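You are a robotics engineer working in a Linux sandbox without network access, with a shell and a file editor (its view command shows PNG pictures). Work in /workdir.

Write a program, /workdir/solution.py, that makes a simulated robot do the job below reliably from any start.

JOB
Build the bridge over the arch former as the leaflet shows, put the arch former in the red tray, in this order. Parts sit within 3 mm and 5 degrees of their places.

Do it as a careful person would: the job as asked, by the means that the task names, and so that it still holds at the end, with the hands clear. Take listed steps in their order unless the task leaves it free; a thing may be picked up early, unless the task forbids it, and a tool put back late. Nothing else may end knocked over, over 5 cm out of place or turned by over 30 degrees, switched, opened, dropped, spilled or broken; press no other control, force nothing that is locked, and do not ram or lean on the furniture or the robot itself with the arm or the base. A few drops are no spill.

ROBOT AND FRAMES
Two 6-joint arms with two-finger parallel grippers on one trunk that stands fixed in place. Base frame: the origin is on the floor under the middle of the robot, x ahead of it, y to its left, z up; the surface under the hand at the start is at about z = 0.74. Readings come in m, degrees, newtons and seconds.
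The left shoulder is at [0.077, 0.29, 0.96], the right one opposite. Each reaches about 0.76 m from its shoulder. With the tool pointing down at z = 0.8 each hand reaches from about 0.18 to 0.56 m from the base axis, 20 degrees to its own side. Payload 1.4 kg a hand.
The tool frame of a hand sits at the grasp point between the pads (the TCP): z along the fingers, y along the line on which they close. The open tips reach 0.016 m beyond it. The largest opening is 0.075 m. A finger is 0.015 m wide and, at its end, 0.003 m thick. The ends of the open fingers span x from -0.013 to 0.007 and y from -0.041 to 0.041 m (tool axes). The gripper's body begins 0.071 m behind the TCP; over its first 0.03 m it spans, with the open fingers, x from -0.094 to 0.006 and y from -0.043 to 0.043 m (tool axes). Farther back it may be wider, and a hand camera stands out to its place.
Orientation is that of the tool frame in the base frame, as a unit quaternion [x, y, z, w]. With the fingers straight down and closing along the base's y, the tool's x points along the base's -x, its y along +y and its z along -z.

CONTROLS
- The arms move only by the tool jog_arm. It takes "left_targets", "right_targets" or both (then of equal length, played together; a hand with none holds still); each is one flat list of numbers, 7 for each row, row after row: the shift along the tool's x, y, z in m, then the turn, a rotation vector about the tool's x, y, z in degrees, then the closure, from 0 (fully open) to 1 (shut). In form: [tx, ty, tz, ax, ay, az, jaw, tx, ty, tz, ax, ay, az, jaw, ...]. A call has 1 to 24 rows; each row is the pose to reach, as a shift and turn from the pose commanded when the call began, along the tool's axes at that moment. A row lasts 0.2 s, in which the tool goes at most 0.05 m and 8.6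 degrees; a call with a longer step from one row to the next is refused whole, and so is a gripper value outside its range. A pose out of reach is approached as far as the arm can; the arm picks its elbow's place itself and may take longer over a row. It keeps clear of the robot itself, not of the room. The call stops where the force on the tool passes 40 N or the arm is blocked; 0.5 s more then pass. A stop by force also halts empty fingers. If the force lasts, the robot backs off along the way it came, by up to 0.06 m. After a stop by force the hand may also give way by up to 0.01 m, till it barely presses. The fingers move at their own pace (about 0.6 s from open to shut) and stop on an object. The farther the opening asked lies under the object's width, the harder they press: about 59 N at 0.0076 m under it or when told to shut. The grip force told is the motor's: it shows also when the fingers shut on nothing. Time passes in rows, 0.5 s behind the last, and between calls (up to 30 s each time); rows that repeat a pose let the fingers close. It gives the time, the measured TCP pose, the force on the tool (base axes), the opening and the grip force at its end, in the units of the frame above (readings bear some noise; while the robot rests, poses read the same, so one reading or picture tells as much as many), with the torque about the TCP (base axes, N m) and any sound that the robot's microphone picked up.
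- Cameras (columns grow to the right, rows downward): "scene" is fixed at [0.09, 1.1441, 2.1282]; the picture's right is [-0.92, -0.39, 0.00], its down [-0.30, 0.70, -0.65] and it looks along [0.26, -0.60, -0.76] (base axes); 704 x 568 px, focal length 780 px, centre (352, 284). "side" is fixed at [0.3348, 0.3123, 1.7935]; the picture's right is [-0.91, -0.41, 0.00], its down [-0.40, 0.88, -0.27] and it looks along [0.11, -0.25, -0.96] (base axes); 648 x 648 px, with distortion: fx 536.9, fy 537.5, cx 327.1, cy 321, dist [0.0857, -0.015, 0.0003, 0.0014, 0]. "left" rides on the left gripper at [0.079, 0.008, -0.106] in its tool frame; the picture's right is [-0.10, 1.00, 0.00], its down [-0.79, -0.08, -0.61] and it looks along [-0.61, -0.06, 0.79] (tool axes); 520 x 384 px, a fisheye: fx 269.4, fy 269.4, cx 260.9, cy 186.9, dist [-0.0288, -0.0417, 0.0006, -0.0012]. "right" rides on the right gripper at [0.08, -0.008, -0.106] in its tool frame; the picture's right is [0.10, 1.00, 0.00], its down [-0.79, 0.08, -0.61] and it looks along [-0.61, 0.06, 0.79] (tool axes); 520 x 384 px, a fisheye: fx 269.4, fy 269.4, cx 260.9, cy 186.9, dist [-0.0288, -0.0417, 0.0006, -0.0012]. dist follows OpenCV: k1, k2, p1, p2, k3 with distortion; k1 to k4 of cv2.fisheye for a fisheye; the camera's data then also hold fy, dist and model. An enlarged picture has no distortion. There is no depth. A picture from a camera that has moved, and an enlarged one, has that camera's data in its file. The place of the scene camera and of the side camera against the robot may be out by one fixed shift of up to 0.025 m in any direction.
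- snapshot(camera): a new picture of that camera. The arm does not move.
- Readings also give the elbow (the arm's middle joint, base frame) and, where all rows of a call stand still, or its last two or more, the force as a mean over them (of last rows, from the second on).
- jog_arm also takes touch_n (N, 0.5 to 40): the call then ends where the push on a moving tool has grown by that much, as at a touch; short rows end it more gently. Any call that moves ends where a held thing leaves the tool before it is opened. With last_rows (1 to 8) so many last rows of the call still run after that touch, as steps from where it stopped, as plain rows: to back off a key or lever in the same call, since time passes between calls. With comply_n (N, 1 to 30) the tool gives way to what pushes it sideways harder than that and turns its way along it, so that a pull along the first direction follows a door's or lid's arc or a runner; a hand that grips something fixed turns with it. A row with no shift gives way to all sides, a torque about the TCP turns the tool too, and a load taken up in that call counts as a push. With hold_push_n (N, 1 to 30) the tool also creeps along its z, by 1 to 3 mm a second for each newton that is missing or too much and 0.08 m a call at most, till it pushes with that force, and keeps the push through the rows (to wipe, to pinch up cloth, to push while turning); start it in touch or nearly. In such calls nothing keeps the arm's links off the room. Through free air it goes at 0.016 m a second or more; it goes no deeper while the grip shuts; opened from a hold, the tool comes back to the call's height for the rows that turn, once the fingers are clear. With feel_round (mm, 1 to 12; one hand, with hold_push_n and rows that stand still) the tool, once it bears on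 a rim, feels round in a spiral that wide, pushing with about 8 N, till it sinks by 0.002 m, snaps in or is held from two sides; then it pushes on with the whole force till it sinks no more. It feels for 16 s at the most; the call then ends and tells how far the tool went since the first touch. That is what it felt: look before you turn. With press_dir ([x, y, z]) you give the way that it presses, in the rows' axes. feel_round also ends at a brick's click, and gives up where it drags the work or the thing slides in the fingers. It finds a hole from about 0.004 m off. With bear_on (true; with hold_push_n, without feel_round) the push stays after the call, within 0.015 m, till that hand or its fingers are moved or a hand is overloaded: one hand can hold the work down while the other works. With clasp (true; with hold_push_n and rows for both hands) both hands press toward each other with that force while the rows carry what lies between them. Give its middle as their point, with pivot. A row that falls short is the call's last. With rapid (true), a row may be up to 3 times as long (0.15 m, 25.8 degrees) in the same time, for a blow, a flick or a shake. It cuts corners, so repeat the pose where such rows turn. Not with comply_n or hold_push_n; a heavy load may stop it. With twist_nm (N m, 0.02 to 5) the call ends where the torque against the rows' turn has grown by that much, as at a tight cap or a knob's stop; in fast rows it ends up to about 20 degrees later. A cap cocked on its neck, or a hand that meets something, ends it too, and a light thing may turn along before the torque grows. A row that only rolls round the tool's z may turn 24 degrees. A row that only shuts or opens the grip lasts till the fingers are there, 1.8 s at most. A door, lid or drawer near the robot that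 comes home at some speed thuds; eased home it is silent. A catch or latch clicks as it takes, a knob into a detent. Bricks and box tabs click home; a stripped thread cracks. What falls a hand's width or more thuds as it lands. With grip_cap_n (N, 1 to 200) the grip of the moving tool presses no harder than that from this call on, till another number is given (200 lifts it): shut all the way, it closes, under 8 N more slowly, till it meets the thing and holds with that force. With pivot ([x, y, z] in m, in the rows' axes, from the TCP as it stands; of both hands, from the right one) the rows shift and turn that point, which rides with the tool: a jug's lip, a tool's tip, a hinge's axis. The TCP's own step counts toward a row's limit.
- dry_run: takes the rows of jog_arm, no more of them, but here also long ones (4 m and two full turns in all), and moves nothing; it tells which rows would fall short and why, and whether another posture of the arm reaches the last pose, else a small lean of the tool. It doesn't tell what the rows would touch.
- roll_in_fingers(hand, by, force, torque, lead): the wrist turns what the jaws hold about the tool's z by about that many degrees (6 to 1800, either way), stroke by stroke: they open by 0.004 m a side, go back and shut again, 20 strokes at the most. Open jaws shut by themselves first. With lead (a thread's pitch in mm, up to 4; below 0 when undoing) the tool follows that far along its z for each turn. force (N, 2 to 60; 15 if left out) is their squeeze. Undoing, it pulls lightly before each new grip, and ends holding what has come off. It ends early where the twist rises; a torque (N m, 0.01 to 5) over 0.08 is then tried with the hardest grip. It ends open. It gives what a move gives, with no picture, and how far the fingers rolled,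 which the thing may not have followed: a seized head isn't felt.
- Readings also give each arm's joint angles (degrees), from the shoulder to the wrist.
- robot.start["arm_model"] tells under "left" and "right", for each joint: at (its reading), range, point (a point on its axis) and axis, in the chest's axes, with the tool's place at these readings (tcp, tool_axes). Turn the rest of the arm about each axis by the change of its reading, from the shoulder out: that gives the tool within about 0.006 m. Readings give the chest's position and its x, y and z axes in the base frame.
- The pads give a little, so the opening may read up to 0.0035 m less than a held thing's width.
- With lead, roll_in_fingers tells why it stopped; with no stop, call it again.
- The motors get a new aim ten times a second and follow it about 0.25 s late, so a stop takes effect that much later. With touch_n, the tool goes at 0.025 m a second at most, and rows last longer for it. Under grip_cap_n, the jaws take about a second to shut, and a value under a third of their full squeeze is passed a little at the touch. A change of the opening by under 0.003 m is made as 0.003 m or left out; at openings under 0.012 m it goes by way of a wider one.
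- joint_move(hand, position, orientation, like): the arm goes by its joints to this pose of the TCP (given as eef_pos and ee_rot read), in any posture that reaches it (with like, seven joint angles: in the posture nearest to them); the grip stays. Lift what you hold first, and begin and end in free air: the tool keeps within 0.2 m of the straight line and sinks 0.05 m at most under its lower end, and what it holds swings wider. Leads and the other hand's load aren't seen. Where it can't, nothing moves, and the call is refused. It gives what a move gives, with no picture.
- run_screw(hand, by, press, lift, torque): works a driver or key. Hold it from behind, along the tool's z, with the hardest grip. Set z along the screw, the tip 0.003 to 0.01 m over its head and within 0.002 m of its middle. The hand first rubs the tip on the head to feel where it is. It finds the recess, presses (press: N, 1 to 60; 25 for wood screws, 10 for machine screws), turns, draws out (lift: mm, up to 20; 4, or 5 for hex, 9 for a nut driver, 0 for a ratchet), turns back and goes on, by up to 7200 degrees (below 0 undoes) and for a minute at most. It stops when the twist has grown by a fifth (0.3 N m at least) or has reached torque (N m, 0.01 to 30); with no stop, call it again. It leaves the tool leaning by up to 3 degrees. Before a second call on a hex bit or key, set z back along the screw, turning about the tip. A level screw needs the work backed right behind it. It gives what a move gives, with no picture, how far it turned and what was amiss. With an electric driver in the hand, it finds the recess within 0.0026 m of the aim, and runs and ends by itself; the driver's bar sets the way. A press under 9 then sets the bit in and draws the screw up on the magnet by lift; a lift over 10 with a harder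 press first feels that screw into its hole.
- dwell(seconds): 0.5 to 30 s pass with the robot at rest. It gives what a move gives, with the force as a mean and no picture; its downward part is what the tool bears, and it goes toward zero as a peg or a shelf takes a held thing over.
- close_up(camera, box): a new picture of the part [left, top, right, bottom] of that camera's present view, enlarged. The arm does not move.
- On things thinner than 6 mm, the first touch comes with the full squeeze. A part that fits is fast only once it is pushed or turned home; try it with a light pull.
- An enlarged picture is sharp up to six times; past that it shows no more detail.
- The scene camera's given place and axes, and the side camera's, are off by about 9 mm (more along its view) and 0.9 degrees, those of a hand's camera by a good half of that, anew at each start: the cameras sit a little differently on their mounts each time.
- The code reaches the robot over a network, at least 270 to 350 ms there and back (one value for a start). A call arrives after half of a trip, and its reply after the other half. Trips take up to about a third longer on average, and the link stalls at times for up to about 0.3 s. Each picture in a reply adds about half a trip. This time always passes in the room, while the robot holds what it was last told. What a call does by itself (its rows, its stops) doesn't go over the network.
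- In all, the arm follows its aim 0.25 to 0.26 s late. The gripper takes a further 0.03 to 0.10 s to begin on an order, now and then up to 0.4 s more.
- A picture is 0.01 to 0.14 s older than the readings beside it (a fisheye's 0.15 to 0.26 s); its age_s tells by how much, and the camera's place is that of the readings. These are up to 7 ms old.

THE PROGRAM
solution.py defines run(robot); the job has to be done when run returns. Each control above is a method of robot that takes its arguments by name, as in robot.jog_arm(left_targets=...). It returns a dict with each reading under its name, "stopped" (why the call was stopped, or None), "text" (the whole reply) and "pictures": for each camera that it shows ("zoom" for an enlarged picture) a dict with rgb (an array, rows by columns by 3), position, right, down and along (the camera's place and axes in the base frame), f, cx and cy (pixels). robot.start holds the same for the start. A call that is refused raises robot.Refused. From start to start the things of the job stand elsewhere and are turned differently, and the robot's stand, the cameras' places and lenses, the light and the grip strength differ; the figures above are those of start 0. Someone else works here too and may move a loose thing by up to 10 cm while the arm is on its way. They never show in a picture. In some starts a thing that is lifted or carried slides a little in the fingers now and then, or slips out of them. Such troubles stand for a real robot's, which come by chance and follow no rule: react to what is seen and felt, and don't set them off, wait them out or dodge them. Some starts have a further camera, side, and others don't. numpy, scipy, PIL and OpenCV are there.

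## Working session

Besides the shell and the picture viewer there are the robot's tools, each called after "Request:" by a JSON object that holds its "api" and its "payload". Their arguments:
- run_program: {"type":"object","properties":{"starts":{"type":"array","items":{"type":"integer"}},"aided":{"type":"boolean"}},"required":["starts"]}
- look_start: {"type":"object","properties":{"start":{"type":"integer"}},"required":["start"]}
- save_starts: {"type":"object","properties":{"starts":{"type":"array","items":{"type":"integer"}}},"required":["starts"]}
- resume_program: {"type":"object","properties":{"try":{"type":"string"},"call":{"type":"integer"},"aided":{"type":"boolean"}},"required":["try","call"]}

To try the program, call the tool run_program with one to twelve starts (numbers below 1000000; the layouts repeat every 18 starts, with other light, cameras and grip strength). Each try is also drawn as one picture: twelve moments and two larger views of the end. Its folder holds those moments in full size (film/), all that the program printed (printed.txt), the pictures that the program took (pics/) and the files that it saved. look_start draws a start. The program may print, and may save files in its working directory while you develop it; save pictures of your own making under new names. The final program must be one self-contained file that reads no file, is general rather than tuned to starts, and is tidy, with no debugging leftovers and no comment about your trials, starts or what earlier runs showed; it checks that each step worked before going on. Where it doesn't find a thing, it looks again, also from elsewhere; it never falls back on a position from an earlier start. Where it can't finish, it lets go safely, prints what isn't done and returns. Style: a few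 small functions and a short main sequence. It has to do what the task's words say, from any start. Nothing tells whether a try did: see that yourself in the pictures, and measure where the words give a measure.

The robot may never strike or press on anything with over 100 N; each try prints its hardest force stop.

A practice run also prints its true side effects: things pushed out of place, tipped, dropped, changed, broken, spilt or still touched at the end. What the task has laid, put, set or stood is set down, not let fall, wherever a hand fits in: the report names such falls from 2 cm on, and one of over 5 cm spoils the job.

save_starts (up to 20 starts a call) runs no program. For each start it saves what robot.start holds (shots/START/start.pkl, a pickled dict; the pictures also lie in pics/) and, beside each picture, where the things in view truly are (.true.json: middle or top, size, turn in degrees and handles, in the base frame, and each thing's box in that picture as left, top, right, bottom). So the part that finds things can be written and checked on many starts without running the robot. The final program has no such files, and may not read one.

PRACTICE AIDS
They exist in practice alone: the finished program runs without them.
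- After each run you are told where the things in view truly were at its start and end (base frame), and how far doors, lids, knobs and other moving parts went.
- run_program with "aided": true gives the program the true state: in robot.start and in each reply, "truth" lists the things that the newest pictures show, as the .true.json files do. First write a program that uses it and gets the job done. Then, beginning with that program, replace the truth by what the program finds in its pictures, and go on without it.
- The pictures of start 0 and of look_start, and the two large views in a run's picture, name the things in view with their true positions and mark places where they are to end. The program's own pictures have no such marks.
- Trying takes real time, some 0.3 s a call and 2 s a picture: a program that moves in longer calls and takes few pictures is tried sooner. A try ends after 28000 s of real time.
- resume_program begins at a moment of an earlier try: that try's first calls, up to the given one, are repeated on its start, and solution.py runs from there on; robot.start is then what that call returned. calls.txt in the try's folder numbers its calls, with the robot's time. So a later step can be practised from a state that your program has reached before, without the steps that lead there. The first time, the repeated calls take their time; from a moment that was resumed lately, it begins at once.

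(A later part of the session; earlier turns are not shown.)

```bash
cd /workdir && cat src/l_build.py src/m_main.py src/k_check.py
```

```text
# ---------------------------------------------------------------- building

SEARCH = [(0, 0, 0), (0, 0, 0), (2, 0, 0), (-2, 0, 0), (0, 2, 0), (0, -2, 0), (0, 0, 0.9), (0, 0, -0.9)]     # x, y, yaw


def way_in(site, goal):
    """The poses by which a part goes the last bit: the first is just clear of what it meets, the last is where it is let go."""
    kind, outward, tilt = site.kind, np.sign(site.T[1, 3]), np.degrees(np.arcsin(abs(goal[2, 0])))
    if kind == "abutment":       # the near inner corner dips into the pocket and slides up to its walls; the rest follows
        corner = apply(goal, np.array([-22 * outward, -32.7, 0]) * MM)
        steep = pivoted(goal, corner, Y, min(0, tilt - 5))
        dipped = pivoted(steep, corner, X, 3.5 * outward)
        way = (2.2, 2.2, 10, dipped), (2.2, 2.2, 1.5, dipped), (-3, -3, 1.5, dipped), (-3, -2, 0.5, steep), (-1.5, -0.5, -1, goal)
        return [shift(x, y * outward, z) @ T for x, y, z, T in way]
    if "stone" in kind:          # a tipped stone kicks back as it falls flat, and the former will drag the crown a little
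        slope = np.degrees(np.arccos(site.T[2, 2]))
        x, y = 0.8 - slope / 80 + min(tilt / (9 if slope > 27 else 6), 3), outward * (36 - slope) / 30
        return [shift(x, 0, 6 if outward else 8) @ goal, shift(x, y, 1) @ goal]
    if kind == "former":         # it must not come down on the stop strip
        return [shift(-1.5, 0, 8) @ goal, shift(-1, 0, 0) @ goal]
    return [shift(z=14 if kind == "lamp" else 12) @ goal, shift(z=-2) @ goal]


def sight_load(cell, move, site, known=None):
    """Measures the held part in the fingers, and sights the bridge unless the deck hides it."""
    arm, part = move.arm, move.part
    check_grip(move)
    view = arm.look(np.vstack([part.body.corners, surroundings(cell, site)]), 20)
    seen = known if known is not None and part.kind == "deck" else sight_bridge(cell, arm, view)
    check_hold(cell, move, view, carried=known is None)
    if known is None:
        check_standing(cell, arm, view, seen)
    return seen


def choose_goal(cell, move, site):
    """The pose for letting go that suits best how the part sits in the fingers."""
    arm, (goals, costs) = move.arm, goals_for(site.kind, cell.place(site))
    room = np.array([arm.room(np.array(way_in(site, goal)) @ inv(arm.held)).min() for goal in goals])
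    costs = np.where(apart(goals, move.goal)[1] < 30, costs + 10 * np.clip(1 - room, 0, None), np.inf)
    choice = cell.easiest([arm], goals @ inv(arm.held), costs, [move.width, move.opening], move.part, least=0.4)
    if not choice:
        raise Trouble(f"the {site.kind} sits too far askew in the fingers")
    trace("  goal", between(cell.place(site), goals[choice[1]]), room[choice[1]])
    return goals[choice[1]]


def hover(cell, move, site, T, seen):
    """Brings the held part through free air to T, and sights it anew there."""
    arm = move.arm
    arm.move(seen @ T @ inv(arm.held), pace=6)
    if apart(arm.aim, arm.read)[0] > 3.5:
        raise Trouble(f"the {site.kind} met something on its way in")
    return sight_load(cell, move, site, seen)


def insert(cell, move, site, goal, seen):
    """Brings the held part home; where it stays proud, it is tried again a little to the side.

    If it stays equally proud on all sides, the height is more likely misjudged, so each try allows a little more.
    """
    arm, part, way = move.arm, move.part, way_in(site, goal)
    if part.kind == "keystone":  # it has to be right over the gap before it comes down between the stones
        seen = hover(cell, move, site, shift(z=24) @ way[0], seen)
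        trace("high miss", between(seen @ shift(z=24) @ way[0], part.T))
    for count, (x, y, yaw) in enumerate(SEARCH):
        seen = hover(cell, move, site, way[0], seen)
        trace("hover miss", between(seen @ way[0], part.T))
        first, *rest = [moved(seen @ T, [x, y, 0, 0, 0, yaw]) @ inv(arm.held) for T in way]
        arm.settle(first)
        for T in rest:
            arm.move(T, pace=2.5, touching=True)
            trace("  lag", between(arm.aim, arm.read))
        seen = sight_load(cell, move, site, seen)
        proud = (part.body.corners - part.shape.body.at(seen @ goal).corners)[:, 2].max() / MM
        trace("end miss", between(seen @ way[-1], part.T), round(proud, 1))
        astray = np.linalg.norm(between(seen @ way[-1], part.T)[:2])
        if astray < 6 and ("stone" in part.kind or proud < 3.5 + count / 4):
            break
        arm.move(shift(z=6) @ arm.tool, pace=4)
    else:
        raise Trouble(f"the {part.kind} does not go in")
    axes = np.array([part.kind in ("stone", "keystone", "former"), part.kind == "former", 0])
    off = between(part.T, seen @ way[-1])[:3] * axes
    if np.linalg.norm(off) > 0.5:
        arm.aim = arm.read
        arm.settle(moved(arm.tool, off), axes)


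def build_in(cell, move, site):
    """Sets the held part in its place on the bridge and looks whether it sits there."""
    arm, part = move.arm, move.part
    beside = shift(-70, 0, 30) if part.kind == "deck" else shift(z=35)
    travel(cell, arm, beside @ move.goal @ inv(arm.held))
    seen = sight_load(cell, move, site)
    try:
        insert(cell, move, site, choose_goal(cell, move, site), seen)
        let_go(arm, move.opening)
    finally:
        if not arm.part:         # set down, or slipped out above its place
            part.site, part.T = site, cell.place(site)
    check_work(cell, arm, part)


def carry_out(cell, move, site=None):
    """Takes the move's part up, and builds it in at the site or lays it down."""
    trace("MOVE", describe(move))
    move.arm.failed.append(move.tool)
    if reach_round(cell, move):
        take_hold(move)
        move.arm.move(shift(z=30) @ move.arm.tool, pace=6)
        check_grip(move)
        if move.last and site is not None:
            build_in(cell, move, site)
        else:
            lay_down(cell, move)
    move.arm.failed.pop()


def turn_former(cell, former):
    """Turns the former by a push at the farther end of its arch: far back, with its handle away, no grasp gets at it."""
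    shoulder = frames(np.copysign(1, former.middle[1]), AHEAD)[0][:3, 3]
    point = max(apply(former.T, box([20], (-52, 52), [24]) * MM), key=lambda end: np.linalg.norm(end - shoulder))
    leans, yaws = np.mgrid[45:81:5, -90:91:30].reshape(2, -1)
    tools = pose(point) @ turn(Y, -leans) @ turn(Z, yaws) @ DOWN @ shift(z=-16)
    ready, end = (moved(tools, distance * former.T[:3, 0]) for distance in (15, -45))
    if choice := cell.easiest(cell.arms, ready, [arm.effort(end) for arm in cell.arms], 0, former):
        arm, index = choice
        trace("TURN", arm.name, leans[index], yaws[index])
        arm.opening = 0
        travel(cell, arm, shift(z=35) @ ready[index])
        for T in (ready[index], end[index], ready[index]):
            arm.move(T, pace=4, touching=True)


def fill(cell, site):
    """Does the next move towards having a part at the site; what lies loose there or on the bridge goes first, from the top."""
    kind = site.kind
    place = SHAPES[kind].body.at(cell.place(site))
    there = [part for part in cell.loose() if on_bridge(part) or part.body.gap(place) < 0]
    if len(there) > 1 or there and there[0].kind != kind:
        return carry_out(cell, plan_aside(cell, max(there, key=lambda part: part.middle[2])))
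    if walled := [part for part in cell.loose() if walled_in(cell, part)]:
        return carry_out(cell, plan_aside(cell, walled[0]))
    parts = there or [part for part in cell.loose() if part.kind == kind]
    try:
        move = plan(cell, parts, *goals_for(kind, cell.place(site)))
    except Trouble:
        if kind == "former" and parts[0].T[0, 0] < -0.7:
            turn_former(cell, parts[0])
        raise
    carry_out(cell, move, site)


def empty_sites(cell, sites):
    return [site for site in sites if site not in [part.site for part in cell.parts]]


def build(cell, sites):
    """Fills the sites in their order, and looks over the whole at the end."""
    inspected = False
    for _ in range(50):
        touch_up(cell)
        if missing(cell):
            survey(cell)
        keep(cell)
        if empty := empty_sites(cell, sites):
            fill(cell, empty[0])
        elif inspected:
            return
        else:
            inspect(cell)
            inspected = True
    raise Trouble("the building makes no headway")


# ---------------------------------------------------------------- taking the former away

DRAWN = 68.0                     # mm that the former is slid out from under the arch


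def slide_former(cell, move, y):
    """Pulls the held former out in short steps. It brushes the stones unless it keeps the y at which it was seen at rest."""
    arm, former = move.arm, move.part
    lead = 2.2 * np.tanh((former.middle[1] / MM - 300 * arm.side) / 150)     # under the pull the arm yields towards its shoulder
    for count in range(25):
        view = arm.look(surroundings(cell, former.site))
        seen = sight_bridge(cell, arm, view, without=[former], learn=False)
        check_hold(cell, move, view)
        off = between(seen @ cell.place(former.site), former.T)
        trace("DRAW", off, between(arm.aim, arm.read)[:3])
        truth(cell)
        if off[0] < 8 - DRAWN:
            return
        length = min(2 + count, 4) if off[0] > -42 else DRAWN + off[0]
        step = shift(-length, 0.5 * (y - off[1]) + lead * (count == 0))
        arm.move(step @ arm.true_pose(arm.aim, arm.errors), pace=4, touching=True)
    raise Trouble("the former does not come out")


def draw_out(cell):
    """Slides the former out by its handle, with a grip so light that it stays flat on the plate."""
    former = cell.of_kind("former")[0]
    keep(cell)
    if former.site is None:
        return
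    if any(np.linalg.norm(miss(cell, part)[:3]) > 6 for part in cell.built() if "stone" in part.kind):
        raise Trouble("the arch would not stand without the former")
    planner = Planner(cell.arms, cell.fixed(without=former), cell.loose())
    move = planner.first_move([former], cell.place(former.site) @ shift([-DRAWN]), np.zeros(1), np.zeros((0, 4, 4)))
    if not move or not reach_round(cell, move):
        raise Trouble("the fingers do not get round the former's handle")
    trace("MOVE", describe(move), move.grasp[:3, 3] / MM)
    arm, former.touch_ups = move.arm, former.touch_ups + 1
    seen = sight_bridge(cell, arm, arm.look(surroundings(cell, former.site)), without=[former])
    find_again(cell, arm, former)
    rest = between(seen @ cell.place(former.site), former.T)
    trace("REST", rest)
    arm.settle(move.tool, Y)
    take_hold(move, force=2 + 3 * former.touch_ups)
    try:
        slide_former(cell, move, rest[1])
    finally:
        let_go(arm, move.opening)
    former.site = None
    find_again(cell, arm, former)


def check_bridge(cell):
    """Makes sure that the bridge stands without the former."""
    inspect(cell)
    for part in cell.built():
        part.touch_ups = 0
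    touch_up(cell)


def in_tray(cell):
    former, tray = cell.of_kind("former")[0], cell.of_kind("tray")[0]
    corners = apply(inv(tray.T), former.body.corners) / MM
    return (abs(corners[:, :2]) < [94, 79]).all() and corners[:, 2].min() < 10


def put_away(cell):
    """Lays the former in the tray, and looks from above whether it lies there."""
    former, tray = cell.of_kind("former")[0], cell.of_kind("tray")[0]
    inside = turn(Z, np.arange(0, 360, 10)) @ shift(16, 0, 4)
    spare = (np.array([91, 76]) - abs(apply(inside, former.shape.body.corners)[..., :2]).max(1) / MM).min(1)
    for _ in range(8):
        keep(cell)
        if not in_tray(cell):
            carry_out(cell, plan(cell, [former], tray.T @ inside[spare > 4], 0.4 * np.clip(10 - spare[spare > 4], 0, None)))
            continue
        arm = cell.arms[0 if tray.middle[1] > 0 else 1]
        look_over(cell, arm, tray.middle / MM, 15, distance=280)
        for part in (tray, former):
            find_again(cell, arm, part)
        if in_tray(cell):
            return
    raise Trouble("the former does not get into the tray")


# ---------------------------------------------------------------- the job

def free_hands(cell):
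    """Lifts both hands, lays down what they hold and opens them."""
    for arm in cell.arms:
        with contextlib.suppress(Trouble):
            arm.move(backed(arm.tool, 30), pace=6)
        if arm.part and arm.width > 2:
            put_aside(cell, arm)
        arm.part = None
        arm.grip(OPEN)


def get_bearings(cell):
    for arm in cell.arms:
        calibrate(cell, arm)
    survey(cell)


def persevere(cell, step):
    """Does a step; after trouble it frees the hands, finds everything anew and goes on."""
    for attempt in range(8):
        try:
            if attempt:
                free_hands(cell)
            if attempt and step is not get_bearings:
                inspect(cell)
                survey(cell)
            return step(cell)
        except (Trouble, cell.robot.Refused) as trouble:
            trace("TROUBLE", trouble)
            print(f"Setback: {trouble}.")
            last = trouble
    raise Trouble(last)


STEPS = {
    "finding the parts": get_bearings,
    "building the arch": functools.partial(build, sites=ARCH),
    "setting piers, deck and lamp": functools.partial(build, sites=SITES),
    "drawing the former out": draw_out,
    "checking the bridge": check_bridge,
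    "putting the former in the tray": put_away,
}


def do_job(cell, first=0):
    for done, step in list(enumerate(STEPS.values()))[first:]:
        try:
            trace("STEP", done)
            persevere(cell, step)
        except Trouble as trouble:
            print(f"Not done: {', '.join(list(STEPS)[done:])}. The trouble: {trouble}.")
            break
    else:
        astray = [part for part in cell.built() if not seated(cell, part) or abs(miss(cell, part)[0]) > 3]
        wrong = [part.kind for part in astray + empty_sites(cell, SITES[1:])]
        print(f"Not in place: {', '.join(wrong)}." if wrong else "The bridge stands and the former lies in the tray.")
    with contextlib.suppress(Trouble, cell.robot.Refused):
        free_hands(cell)
        for arm in cell.arms:
            park(cell, arm)


# ---------------------------------------------------------------- checking the bridge and setting it right

SEATED = (2, 1, 0.7, 0.7, 0.7, 1)                 # how far a part that went in well may be from its place


def surroundings(cell, site):
    return apply(cell.place(site), np.vstack([box((-45, 45), (-55, 55), (-20, 20)) * MM, SHAPES[site.kind].body.corners]))


def fit_bridge(cell, arm, view, without):
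    others = [part.body for part in cell.parts if part.site is None or part in without]
    return best_fit(cell.bridge(without), cell.plate.T, view, (2, 0.5), arm.blockers() + others)


def sight_bridge(cell, arm, view, without=(), learn=True):
    """The step from where the bridge is mapped to where this arm sees it from here.

    Where the whole fits badly its stones may have shifted, and the rest has to do.
    """
    fit = fit_bridge(cell, arm, view, without)
    if fit.score < 0.5:
        rest = fit_bridge(cell, arm, view, [*without, *(part for part in cell.built() if "stone" in part.kind)])
        fit = rest if rest.count > 150 and rest.score > fit.score + 0.03 else fit
    note("bridge", cell.plate, fit)
    if fit.score < (0.35 if apart(fit.T, cell.plate.T)[0] < 7 else 0.5):
        raise Trouble("the bridge does not show where it stood")
    if learn and fit.count > 150 and fit.score > 0.5:
        arm.learn_landmark(cell.plate.T, fit)
    before, view.T = view.T, arm.tool @ arm.mount
    return view.T @ inv(before) @ fit.T @ inv(cell.plate.T)


def check_standing(cell, arm, view, seen):
    """Makes sure that the built parts in the picture are still there."""
    for part in cell.built():
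        blockers = arm.blockers() + [body.at(seen) for body in cell.bodies(without=part)]
        fit = Fit(part.shape, seen @ part.T, view, SEATED, blockers)
        if fit.count > 70 and fit.score < 0.3:
            note("gone", part, fit)
            raise Trouble(f"the {part.kind} has left its place")


def miss(cell, part, T=None):
    """How far a built part's middle lies from its place, and how the part is turned."""
    middle = pose(part.shape.middle)
    return between(cell.place(part.site) @ middle, (part.T if T is None else T) @ middle) * [1, 1, 1, 1, 1, part.kind != "lamp"]


def seated(cell, part):
    """Whether a part bears on what it should. The stones and the former can still slide across the bridge."""
    limits = {"former": (99, 3, 3, 3, 3, 4), "stone": (99, 2.3, 2, 4.5, 3.5, 4), "keystone": (99, 2.3, 2, 4.5, 3.5, 4),
              "abutment": (2.5, 2.5, 2, 2.5, 2.5, 3)}.get(part.kind, (3, 3, 3.5, 4, 4, 4))
    return (abs(miss(cell, part)) < limits).all()


def propped(cell):
    return any(part.kind == "former" for part in cell.built())


def misfits(cell):
    """The built parts that want setting right. Without the former each push makes the arch sag, so more is let pass."""
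    low, high = (-1.3, 1.9) if propped(cell) else (-2.3, 2.3)
    return [part for part in cell.built() if not seated(cell, part) or "stone" in part.kind and not low < miss(cell, part)[0] < high]


def measure(cell, arm, parts, doubted=None):
    """How far built parts show from their places; None for one that should show there and does not."""
    view = arm.look(np.vstack([surroundings(cell, part.site) for part in parts]))
    above = [other for other in cell.built() if other.site not in ARCH and parts[0].site in ARCH]
    seen, misses = sight_bridge(cell, arm, view, without=[doubted] + above), {}
    for part in parts:
        blockers = arm.blockers() + [body.at(seen) for body in cell.bodies(without=part)]
        guess = seen @ (part.T if seated(cell, part) else cell.place(part.site))
        wedged = [tipped(guess, 5)] if "stone" in part.kind and not above else []
        fit_in = functools.partial(best_fit, part.shape, guess, spread=SEATED, blockers=blockers,
                                   widenings=(1, 3, 8), others=wedged)
        fit = fit_in(view)
        if 5 < fit.count < 60:
            fit = fit_in(arm.look(apply(guess, part.shape.body.corners)))
        note("built", part, fit)
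        if fit.count >= 40 or part is doubted:
            misses[part] = miss(cell, part, inv(seen) @ fit.T) if fit.count >= 40 and fit.score >= 0.45 else None
            trace("SITS", label(part), misses[part], round(fit.score, 2), fit.count)
    truth(cell)
    return misses


def record(cell, part, off):
    """Puts a measured part on the map. One that is seated keeps only the offsets that it is free to have."""
    place, middle = cell.place(part.site), pose(part.shape.middle)
    part.T = moved(place @ middle, off) @ inv(middle)
    if seated(cell, part):
        part.T = moved(place, off * ((1, 1, 0, 0, 0, 1) if part.kind == "former" else ("stone" in part.kind, 0, 0, 0, 0, 0)))


def look_closer(cell, part):
    """Measures a built part from three sides, as one picture hardly tells its distance; forgets it where it does not show."""
    arm, weights, misses = cell.arms[0 if part.middle[1] > 0 else 1], [], []
    for lean, yaw, roll in ((5, 0, 0), (45, 0, 0), (15, 50, 25)):
        look_over(cell, arm, part.middle / MM, lean, yaw, roll, distance=220)
        if (off := measure(cell, arm, [part], part)[part]) is not None:
            sight = np.r_[unit(part.middle - (arm.tool @ arm.mount)[:3, 3]), 0, 0, 0]
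            weights.append(np.eye(6) - 0.98 * np.outer(sight, sight))
            misses.append(off)
    if misses:
        trace("FUSED", label(part), np.linalg.solve(sum(weights), sum(map(np.dot, weights, misses))), len(misses))
        record(cell, part, np.linalg.solve(sum(weights), sum(map(np.dot, weights, misses))))
    else:
        trace("LOST", label(part))
        cell.parts.remove(part)


def search_bridge(cell):
    """Looks for missing parts at the next places of the bridge."""
    for site in empty_sites(cell, SITES)[:2]:
        if site.kind in missing(cell):
            part = Part(site.kind, cell.place(site))
            part.site = site
            cell.parts.append(part)
            look_closer(cell, part)


def review(cell, arm, parts, doubted=None):
    """Measures built parts from where the hand is, and looks closer at those that seem amiss."""
    for part, off in measure(cell, arm, parts, doubted).items():
        if off is not None:
            record(cell, part, off)
        if off is None or part in misfits(cell):
            look_closer(cell, part)


def check_work(cell, arm, part):
    """Measures a part that the hand has just left, and the stones beside it."""
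    near = [other for other in cell.built() if "stone" in other.kind and 0 < np.linalg.norm(other.middle - part.middle) < 40 * MM]
    review(cell, arm, [part] + near, part)


def inspect(cell):
    """Measures all that is built, the arch and what stands above it, each half with the arm on its side."""
    for arm, sites in itertools.product(cell.arms, (ARCH, SITES[len(ARCH):])):
        if parts := [part for part in cell.built() if part.site in sites and part.site.T[1, 3] * arm.side >= 0]:
            look_over(cell, arm, apply(cell.plate.T, np.array([0, 55 * arm.side, 60]) * MM) / MM, 15, 15, distance=250)
            review(cell, arm, parts)


def push(cell, part, point, direction):
    """Pushes a stone to its place at a point of it (mm); tells whether a hand could get at it.

    The shut fingertips do it, but from behind the far one of the open fingers, which reaches farther.
    """
    opening = OPEN if direction[0] < -0.5 else 0
    place, tips = cell.place(part.site), Body.joined(fingers(opening))
    stone, run_up = part.shape.body.at(place), 5 - miss(cell, part)[:3] @ direction

    def setback(T):
        """How far the tool at T has to stay back for the fingers just to touch the stone in its place."""
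        return next((d for d in np.arange(0, 14, 0.25) if tips.at(moved(T, -d * direction)).gap(stone) > 0), 99)

    angles = np.mgrid[0:41:5, -60:61:15, -90:91:180] if opening else np.mgrid[0:91:10, 0:1, -90:91:30]
    leans, rolls, yaws = angles.reshape(3, -1)
    tools = pose(apply(place, np.array(point) * MM)) @ turn(Y, -leans) @ turn(X, rolls) @ turn(Z, yaws) @ DOWN
    tools = tools @ shift(0, np.sign(yaws) * opening / 2, -16)
    setbacks = np.array([setback(T) for T in tools])
    tools = moved(tools, -np.outer(setbacks, direction))
    costs = np.where(setbacks < 14, setbacks / 3 + abs(yaws) / 90, np.inf)
    costs = [np.where(arm.room(moved(tools, -run_up * direction)) > 0, costs, np.inf) for arm in cell.arms]
    choice = cell.easiest(cell.arms, tools, costs, opening, part, least=1, bulk=6)
    if not choice:
        return False
    arm, end = choice[0], tools[choice[1]]
    trace("PUSH", label(part), miss(cell, part), direction, arm.name, leans[choice[1]], rolls[choice[1]], yaws[choice[1]], setbacks[choice[1]])
    ready, arm.opening = moved(end, -run_up * direction), opening
    travel(cell, arm, ready @ shift(z=-35))
    arm.move(sight_bridge(cell, arm, arm.look(surroundings(cell, part.site))) @ ready, pace=5)
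    seen = sight_bridge(cell, arm, arm.look(surroundings(cell, part.site)), without=[part])
    arm.settle(seen @ end, abs(direction))
    arm.move(seen @ ready, pace=4)
    arm.move(seen @ ready @ shift(z=-35), pace=6)
    arm.grip(OPEN)
    check_work(cell, arm, part)
    return True


def load_on(cell, part):
    """The built parts that rest on this one, directly or through others."""
    above = [other for other in cell.built() if other.site.rank > part.site.rank and other.body.gap(part.body) < 3]
    return above + [further for other in above for further in load_on(cell, other)]


def give_up_places(cell, parts):
    """Counts built parts as loose again, so that they are set anew, provided that a hand can do that for the first of them."""
    sites = {part: part.site for part in parts}
    for part in parts:
        part.site = None
    try:
        plan(cell, parts[:1], *goals_for(parts[0].kind, cell.place(sites[parts[0]])), patience=4)
    except Trouble:
        for part in parts:
            part.site = sites[part]
    return parts[0].site is None


def set_right(cell, part):
    """Tries the gentlest remedy for a part that is out of place; the last is to take it up anew. Tells whether there was one."""
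    off = miss(cell, part)
    distance, angle = np.linalg.norm(off.reshape(2, 3), axis=1)
    if "stone" in part.kind and seated(cell, part):
        if push(cell, part, *(((-22, 0, 11), X) if off[0] < 0 else ((22, 0, 18), -X))):
            return True
    elif "stone" in part.kind and distance < 7 and angle < 12 and part.touch_ups < 3:
        if push(cell, part, (0, 0, 25.8), -cell.place(part.site)[:3, 2]):
            return True
    parts = [part] + load_on(cell, part)
    if len(parts) > 1 and (distance < 3.5 or any("stone" not in other.kind for other in parts)):
        return False
    if not propped(cell) or seated(cell, part) and distance < 2.8:
        return False
    trace("REPICK", [label(other) for other in parts])
    return give_up_places(cell, parts)


def touch_up(cell):
    """Sets right, the worst first, what is out of place on the bridge."""
    while wrong := [part for part in misfits(cell) if part.touch_ups < 4]:
        keep(cell)
        part = max(wrong, key=lambda part: np.linalg.norm(miss(cell, part)[:3]))
        part.touch_ups += 1
        if not set_right(cell, part):
            part.touch_ups = 4
```

```bash
cd /workdir && cat src/f_plan.py src/g_cell.py src/h_hands.py
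```

```text
# ---------------------------------------------------------------- ways to hold, lay down and fit the parts

class Part:
    def __init__(self, kind, T):
        self.kind, self.shape, self.T = kind, SHAPES[kind], T
        self.site, self.touch_ups = None, 0          # its place on the plate once it is built in; how often it was set right

    @property
    def body(self):
        return self.shape.body.at(self.T)

    @property
    def middle(self):
        return apply(self.T, self.shape.middle)


# Pairs of faces to grip: the closing axis, the width, the points for the fingertips, and a cost.
GRIPS = {
    "former": [(Y, 22, [(-42, 0, 11), (-60, 0, 11), (-72, 0, 11)], 1), (X, 40, [(0, 0, 40), (0, 28, 30), (0, -28, 30)], 0)],
    "abutment": [(X, 44, [(0, 3, 19), (0, 12, 24)], 0), (Y, 65.4, [(0, 0, 15)], 5), (Z, 39.2, [(0, 0, 19.6)], 3)],
    "stone": [(X, 44, [(0, 0, 11), (0, 0, 15)], 0), (Z, 26, [(0, 0, 13), (8, 0, 13)], 2), (Y, 31, [(0, 0, 18), (0, 0, 22)], 4)],
    "pier": [(X, 44, [(0, 0, 32), (0, 0, 42)], 0.5), (Y, 25.8, [(0, 0, 30), (0, 0, 42)], 0)],
    "deck": [(X, 50, [(0, y, z) for y in (-90, -60, -30, 30, 60, 90) for z in (4, 7)], 0)],
    "lamp": [(X, 14, [(0, 0, 45)], 0), (X, 18, [(0, 0, 5)], 3)],
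}
# The ways a part can lie, as the direction in its own frame that points down.
RESTS = {
    "former": [-Z, X],
    "abutment": [-Z, X, -X, Y, -Y, (0, -0.45, 0.89), (0, -0.29, 0.96)],
    "stone": [-Z, Z, (0, 0.986, -0.168), X],
    "pier": [-Z, X, Y],
    "deck": [-Z],
    "lamp": [-Z, (1, 0, 0.035)],
    "tray": [-Z],
    "plate": [-Z],
}
GRIPS["keystone"], RESTS["keystone"] = GRIPS["stone"], RESTS["stone"]
SPARE = 16.0                     # how much wider than a part the fingers open round it


def symmetries(kind):
    return turn(Z, np.arange(0, 360, {"former": 360, "abutment": 360, "lamp": 22.5}.get(kind, 180)))


def resting(kind, down):
    """The pose of a part that lies with this direction down, its middle over the origin."""
    T = pose(rotation=Rotation.align_vectors([-Z], [down])[0].as_matrix())
    x, y, _ = apply(T, SHAPES[kind].middle)
    return pose((-x, -y, -apply(T, SHAPES[kind].body.corners)[:, 2].min())) @ T


def leanings(downs, degrees=22):
    """The directions that point down where a part leans on something, instead of lying with one of these down."""
    cone = apply(turn(Z, np.arange(0, 360, 45)) @ turn(X, degrees), [-Z])[:, 0]
    return [direction for down in downs for direction in Rotation.align_vectors([down], [-Z])[0].apply(cone)]


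@functools.cache
def grasps(kind):
    """Tool poses in a part's frame, with their widths and costs."""
    found = []
    for axis, width, points, cost in GRIPS[kind]:
        onto = turn(Z, 90) if axis is X else turn(X, 90) if axis is Z else np.eye(4)
        for point, lean, flip in itertools.product(points, range(0, 360, 6), (0, 180)):
            G = shift(*point) @ onto @ turn(Y, lean) @ turn(Z, flip) @ DOWN @ shift(2, 0, -16)
            hand = Body.joined(fingers(width + 6) + [PALM, CAMERA]).at(G)
            if hand.gap(SHAPES[kind].body) > 0.9:
                off_middle = np.linalg.norm(np.cross(axis, shift(*point)[:3, 3] - SHAPES[kind].middle)) / MM
                found.append((G, width, cost + off_middle / 30))
    return tuple(map(np.array, zip(*found)))


def upward(T):
    """The direction in which the open fingers of a hand at T slide off a part."""
    return unit(Z - T[2, 1] * T[:3, 1])


def tipped(T, degrees):
    """A part of the bridge, tipped towards the robot about its near edge."""
    return pivoted(T, T[:3, 3] - 22 * MM * X, Y, -degrees)


def on_bridge(part):
    return part.body.corners[:, 2].min() > PLATE_Z + 15 * MM


def twisted(part, degrees):
    """The pose that a part takes when fingers that close askew square it up: on the bridge it tips, elsewhere it turns."""
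    if on_bridge(part):
        return tipped(part.T, abs(degrees))
    return pivoted(part.T, part.middle, Z, degrees)


class Move:
    """A part taken up with one grasp (its index among `grasps`) and put down at `goal`."""

    def __init__(self, arm, part, twist, symmetry, index):
        self.arm, self.part, self.twist, self.symmetry = arm, part, twist, symmetry
        self.grasp, self.width = grasps(part.kind)[0][index], grasps(part.kind)[1][index]
        self.opening = OPEN if twist else min(OPEN, self.width + SPARE)
        self.goal, self.last, self.in_the_way, self.hands = None, False, [], []

    @property
    def tool(self):
        return twisted(self.part, self.twist) @ self.symmetry @ self.grasp


class Planner:
    """Finds the cheapest way from some parts to some goals, over regrasps on the table where no single grasp does it."""

    HAND_CORNERS = np.vstack([b.corners for b in fingers(50) + [PALM, CAMERA]])
    REGRASP, CLEARING = 10.0, 25.0

    def __init__(self, arms, fixed, loose):
        self.arms, self.loose = arms, loose
        bodies = [fixed] + [part.body for part in loose]
        self.obstacles = Body.joined(bodies)
        self.first_solid = np.cumsum([0] + [len(b.corner_counts) for b in bodies[:-1]])

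    def reach_costs(self, kind, poses, slant):
        """For each pose of the part, the cost of each arm's grasps as far as reach and the table's top decide it.

        The line on which the fingers close may be `slant` degrees off the level.
        """
        G, _, base = grasps(kind)
        up = np.einsum("ni,gij->ngj", poses[:, 2], G)
        lowest = functools.reduce(np.minimum, (up[..., :3] @ corner for corner in self.HAND_CORNERS)) + up[..., 3]
        n, g = np.nonzero((lowest > TABLE_Z + MM) & (up[..., 2] < 0.1) & (abs(up[..., 1]) < np.sin(slant * DEG)))
        T = poses[n] @ G[g]
        costs = np.full((len(poses), len(self.arms), len(G)), np.inf)
        for a, arm in enumerate(self.arms):
            costs[n, a, g] = base[g] + arm.effort(T)
        return costs.reshape(len(poses), -1)

    def crowding(self, hand, part):
        """The cost of the hand being where it is, and the loose parts that would have to go first."""
        gaps = np.minimum.reduceat(hand.gaps(self.obstacles), self.first_solid)
        others = [(gap, other) for gap, other in zip(gaps[1:], self.loose) if other is not part]
        in_the_way = [other for gap, other in others if gap < 3]
        tightest = min([gaps[0] + 3] + [gap for gap, _ in others if gap >= 3])
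        return np.inf if gaps[0] < 1 else 0.6 * max(0, 9 - tightest) + self.CLEARING * len(in_the_way), in_the_way

    def first_move(self, parts, goals, goal_costs, stages, twists=(0,)):
        kind = parts[0].kind
        G, widths, _ = grasps(kind)
        starts = list(itertools.product(parts, twists, symmetries(kind)))
        poses = np.concatenate([[twisted(part, twist) @ S for part, twist, S in starts], goals, stages])
        costs = np.vstack([self.reach_costs(kind, poses[:len(starts)], 46), self.reach_costs(kind, poses[len(starts):], 23.6)])
        at_start, at_goal, at_stage = np.split(costs, np.cumsum([len(starts), len(goals)]))
        at_start += np.array([[abs(twist)] for _, twist, _ in starts])
        at_goal += goal_costs[:, None]
        checked = {}
        while way := self.cheapest(at_start, at_goal, at_stage):
            (start, k), (goal, _) = way[:2]
            move = Move(self.arms[k // len(G)], *starts[start], k % len(G))
            if all(key in checked for key in way):
                move.goal, move.last = poses[goal], len(way) == 2
                move.hands = [checked[key][0] for key in way]
                move.in_the_way = [other for key in way for other in checked[key][1]]
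                return move
            for node, k in set(way) - set(checked):
                arm, g = self.arms[k // len(G)], k % len(G)
                opening = move.opening if node == start else min(OPEN, widths[g] + SPARE)
                hand = arm.body(poses[node] @ G[g], [widths[g], opening])
                extra, in_the_way = self.crowding(hand, move.part)
                if node == start and move.twist and arm.body(move.tool, OPEN).gap(move.part.body) < 2:
                    extra = np.inf
                costs[node, k] += extra
                checked[node, k] = hand, in_the_way

    def cheapest(self, at_start, at_goal, at_stage):
        """The (pose, grasp) pairs at which the part is taken up and put down on the cheapest way."""
        holding, lying = [at_goal.min(0)], []
        for _ in range(3 if len(at_stage) else 0):
            if (at_start + holding[-1]).min() < self.REGRASP * len(holding):
                break
            lying.append(self.REGRASP + (at_stage + holding[-1]).min(1))
            holding.append((at_stage + lying[-1][:, None]).min(0))
        totals = np.array([at_start + h for h in holding])
        if not np.isfinite(totals.min()):
            return None
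        regrasps, start, k = np.unravel_index(totals.argmin(), totals.shape)
        way = [(start, k)]
        for level in reversed(range(regrasps)):
            stage = (at_stage[:, k] + lying[level]).argmin()
            node = len(at_start) + len(at_goal) + stage
            way.append((node, k))
            k = (at_stage[stage] + holding[level]).argmin()
            way.append((node, k))
        return way + [(len(at_start) + at_goal[:, k].argmin(), k)]


# ---------------------------------------------------------------- the table and what is known to stand on it

CELL = 4.0                       # mm, the grain of maps of the table


def footprint(body, origin, size):
    """A map, with rows along y, of where the body's lower solids stand."""
    cells = np.zeros(size, np.uint8)
    for solid in body.solids():
        if solid[:, 2].min() < TABLE_Z + 70 * MM:
            cv2.fillConvexPoly(cells, cv2.convexHull(((solid[:, :2] / MM - origin) / CELL).round().astype(np.int32)), 1)
    return cells


class Cell:
    def __init__(self, robot):
        self.robot, self.arms = robot, [Arm(robot, name) for name in ("left", "right")]
        self.plate, self.parts = None, []

    def of_kind(self, kind):
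        return [part for part in self.parts if part.kind == kind]

    def built(self):
        return [part for part in self.parts if part.site is not None]

    def loose(self):
        return [part for part in self.parts if part.site is None and part.kind != "tray"]

    def place(self, site):
        return self.plate.T @ site.T

    def bodies(self, without=None):
        return [part.body for part in [self.plate] + self.parts if part and part is not without]

    def fixed(self, without=None):
        """The table, the plate, the leaflet behind it, the tray and the bridge as far as it stands."""
        parts = [part for part in [self.plate] + self.built() + self.of_kind("tray") if part is not without]
        return Body.joined([TABLE, LEAFLET.at(self.plate.T)] + [part.body for part in parts])

    def bridge(self, without=()):
        """The plate with what is built on it, as one shape."""
        return Shape([(colour, apply(inv(self.plate.T) @ part.T, corners) / MM) for part in [self.plate] + self.built()
                      if part not in without for colour, corners in part.shape.solids], self.plate.shape.lines)

    def stages(self, part, downs, avoid=()):
        """Roomy poses for laying the part on the table: some well-spread ones for each yaw and each of the ways to lie."""
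        x0, y0, _ = self.plate.T[:3, 3] / MM
        x, y = np.meshgrid(np.arange(max(x0 - 280, 220), 620, CELL), np.arange(y0 - 460, y0 + 460, CELL))
        taken = footprint(Body.joined(self.bodies(without=part) + list(avoid)), (x[0, 0], y[0, 0]), x.shape)
        room = cv2.distanceTransform(1 - taken, cv2.DIST_L2, 3) * CELL
        stages = []
        for down, yaw in itertools.product(downs, range(0, 360, 15)):
            T = turn(Z, yaw) @ resting(part.kind, down)
            least = cv2.erode(room, footprint(part.shape.body.at(T), (-38 * CELL, -38 * CELL), (77, 77)), borderValue=0)
            merit = np.where(least > 14, np.minimum(least, 50) - abs(y - y0) / 25 - abs(x - 400) / 25, -np.inf)
            for _ in range(10):
                if np.isfinite(merit.max()):
                    best = np.unravel_index(merit.argmax(), merit.shape)
                    stages.append(shift(x[best], y[best], TABLE_Z / MM) @ T)
                    merit[np.hypot(x - x[best], y - y[best]) < 70] = -np.inf
        return np.reshape(stages, (-1, 4, 4))

    def easiest(self, arms, tools, costs, opening, part, least=2, bulk=0):
        """The arm and the index of the tool pose that cost least, among those that leave the hand clear of all but the part.

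        The hand behind the fingers needs `bulk` mm more. Gives None where there is no such pose.
        """
        obstacles = Body.joined([self.fixed(without=part)] + [other.body for other in self.loose() if other is not part])
        costs = costs + np.array([arm.effort(tools, least) for arm in arms])
        for a, i in zip(*np.unravel_index(np.argsort(costs, None)[:np.isfinite(costs).sum()], costs.shape)):
            gaps = obstacles.gaps(arms[a].body(tools[i], opening))
            if min(gaps.min(), gaps[6 * np.size(opening):].min() - bulk) > least / 2:
                return arms[a], i
        return None


# ---------------------------------------------------------------- going about, taking up and letting go

RAISE = np.array([0, -1, 0, 1, 0, 0])
LYING = (5, 5, 1.5, 0.7, 0.7, 5)                  # how far a part on the table may be from where it was last seen
LEANING = (6, 7)
SLIDES = np.array([shift(x, 0, z) for x, z in itertools.product(range(-20, 21, 10), repeat=2) if 0 < np.hypot(x, z) < 25])


def go(cell, arm, T):
    """Takes the hand to T by the joints, as high as it needs to keep clear of all things; a load stays low, lest it fall far."""
    floor = TABLE.at(shift(z=6 if arm.part else 60))
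    obstacles = Body.joined([floor, LEAFLET.at(cell.plate.T), *cell.bodies(without=arm.part)] if cell.plate else [floor])
    load = [arm.part.shape.body.at(arm.held)] if arm.part else []
    start, end = joint_angles(arm.side, arm.aim)[0], arm.joints(T)

    @functools.cache
    def leg(a, b):
        far = apart(*frames(arm.side, np.array([a, b]))[-1])
        length = far[0] + 2 * far[1]
        q = np.linspace(a, b, int(length / 25) + 3)
        gaps = [arm.body(tool, arm.width, load).gap(obstacles) for tool in arm.true_pose(frames(arm.side, q)[-1], arm.errors)]
        cramped = np.clip(-arm.trunk_room(frames(arm.side, q)[-1]), 0, None)
        return length * (1 + np.mean(np.clip(25 - np.array(gaps), 0, None) ** 2 + cramped ** 2) / 10)

    def raised(q, degrees):
        return tuple(np.clip(q + RAISE * degrees, *LIMITS.T))

    ways = [[tuple(start), raised(start, a), raised(end, b), tuple(end)]
            for a, b in itertools.product((0, 3, 7, 13, 24), repeat=2)]
    arm.follow(min(ways, key=lambda way: sum(map(leg, way, way[1:])))[1:])


def park(cell, arm):
    parking = shift(300, 510 * arm.side, 1000) @ turn(Z, 40 * arm.side) @ turn(Y, -15) @ DOWN
    if apart(arm.tool, parking)[0] > 60:
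        go(cell, arm, parking)


def travel(cell, arm, T):
    """Goes to T once the other arm is out of the way."""
    park(cell, next(other for other in cell.arms if other is not arm))
    go(cell, arm, T)


def backed(T, distance):
    return pose(upward(T) * distance * MM) @ T


def lookalikes(part, downs):
    """For each of these ways to lie, the poses that are most like the part's present one."""
    ground = pose([*part.middle[:2], part.body.corners[:, 2].min()])
    for down in downs:
        poses = ground @ turn(Z, np.arange(0, 360, 5)) @ resting(part.kind, down)
        distances = np.linalg.norm(apply(poses, part.shape.body.corners)[:, :, None] - part.body.corners, axis=3)
        yield from poses[distances.min(2).mean(1).argmin() - np.array([0, 36])]


def find_again(cell, arm, part):
    """Updates a lying part's pose from a close look, which also shows whether it lies on another face or leans on something."""
    view, others = arm.look(part.body.corners, 25), cell.bodies(without=part)
    fit = Fit(part.shape, part.T, view, (1.5, 1) if on_bridge(part) else LYING, arm.blockers() + others)
    if part in cell.loose() and not on_bridge(part):
        upright, rests = part.T[2, 2] > 0.99, RESTS[part.kind]
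        if fit.score < 0.7 or not upright:
            fit = fit.or_better(lookalikes(part, rests), LYING, 1.3 if upright else 1.02)
        if fit.score < 0.7 and part.kind != "deck" and part.body.gap(Body.joined(others)) < 8:
            fit = fit.or_better(lookalikes(part, leanings(rests)), LEANING, 1.3)
    note("lying", part, fit)
    if fit.score < (0.33 if part.kind == "tray" else 0.45):
        raise Trouble(f"the {part.kind} is not where it was seen")
    part.T = fit.T


def check_grip(move):
    if not -5 < move.arm.width - move.width < 3:
        raise Trouble(f"the fingers are {move.arm.width:.0f} mm apart, which does not suit the {move.part.kind}")


def check_hold(cell, move, view, carried=False):
    """Measures how the held part sits in the fingers; one that was carried may have slid far between them.

    The deck is seen from its end, where a roll or a long slide hardly shows; the pads keep it square.
    The lamp is as dark as the deck behind it, so its edges show faintly.
    """
    arm, part = move.arm, move.part
    guess, spread = arm.tool @ arm.held, (1.5, 1.5, 1.5, 1.5, 0.05 if part.kind == "deck" else 1.5, 1.5)
    slid = arm.tool @ SLIDES @ arm.held if carried and part.kind != "deck" else ()
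    fit = best_fit(part.shape, guess, view, spread, arm.blockers() + cell.bodies(without=part), axes=guess[:3, :3], others=slid)
    note("held", part, fit)
    if fit.score < (0.25 if part.kind == "lamp" else 0.4):
        raise Trouble(f"the {part.kind} does not show in the fingers")
    part.T, arm.held = fit.T, inv(arm.tool) @ fit.T


def reach_round(cell, move):
    """Brings the open fingers round the part. Gives False where the part turns out to lie otherwise than planned."""
    arm, part, planned = move.arm, move.part, move.tool
    arm.opening = move.opening
    travel(cell, arm, backed(move.tool, 50))
    for distance in (16, 0):
        find_again(cell, arm, part)
        if (np.array(apart(planned, move.tool)) > 8).any():
            return False
        arm.move(backed(move.tool, distance), pace=8 if distance else 4)
        if apart(arm.tool, backed(move.tool, distance))[0] > 5:
            raise Trouble(f"the fingers met something on their way to the {part.kind}")
    return True


def take_hold(move, force=200):
    arm, part = move.arm, move.part
    arm.grip(0, touching=True, grip_cap_n=force)
    if not -5 < arm.width - move.width < 3:
        let_go(arm, move.opening)
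        raise Trouble(f"the fingers did not close flat on the {part.kind}")
    arm.part, arm.held = part, inv(arm.tool) @ move.tool @ inv(move.grasp)


def let_go(arm, opening):
    """Opens the fingers and lifts them clear."""
    arm.part = None
    arm.grip(opening, rows=4, touching=True)
    arm.move(backed(arm.tool, 45), pace=6)


def set_down(arm, goal, opening):
    arm.move(shift(z=-1.5) @ goal @ inv(arm.held), pace=5, touching=True)
    arm.part.T = goal
    let_go(arm, opening)


def lay_down(cell, move):
    """Lays the held part at the move's goal, on the table or in the tray."""
    arm = move.arm
    travel(cell, arm, shift(z=35) @ move.goal @ inv(arm.held))
    check_grip(move)
    check_hold(cell, move, arm.look(move.part.body.corners, 30), carried=True)
    if move.last:
        tray = cell.of_kind("tray")[0]
        before = tray.T
        find_again(cell, arm, tray)
        move.goal = tray.T @ inv(before) @ move.goal
    tool = move.goal @ inv(arm.held)
    if not cell.easiest([arm], tool[None], 0, [arm.width, move.opening], move.part, least=-2):
        raise Trouble(f"the {move.part.kind} sits too far askew in the fingers")
    set_down(arm, move.goal, move.opening)


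def put_aside(cell, arm):
    """Lays whatever the fingers hold on a free spot of the table, the way it hangs."""
    part, opening = arm.part, min(OPEN, arm.width + SPARE)
    stages = cell.stages(part, [-part.T[2, :3]])
    hand = apply(stages @ inv(arm.held), Planner.HAND_CORNERS)[..., 2].min(-1)
    stages = shift(z=np.clip((TABLE_Z - hand) / MM + 3, 0, None)) @ stages
    choice = cell.easiest([arm], stages @ inv(arm.held), apart(stages, part.T)[0] / 100, opening, part)
    if not choice:
        raise Trouble(f"there is no room to lay the {part.kind} down")
    travel(cell, arm, shift(z=35) @ stages[choice[1]] @ inv(arm.held))
    set_down(arm, stages[choice[1]], opening)
```

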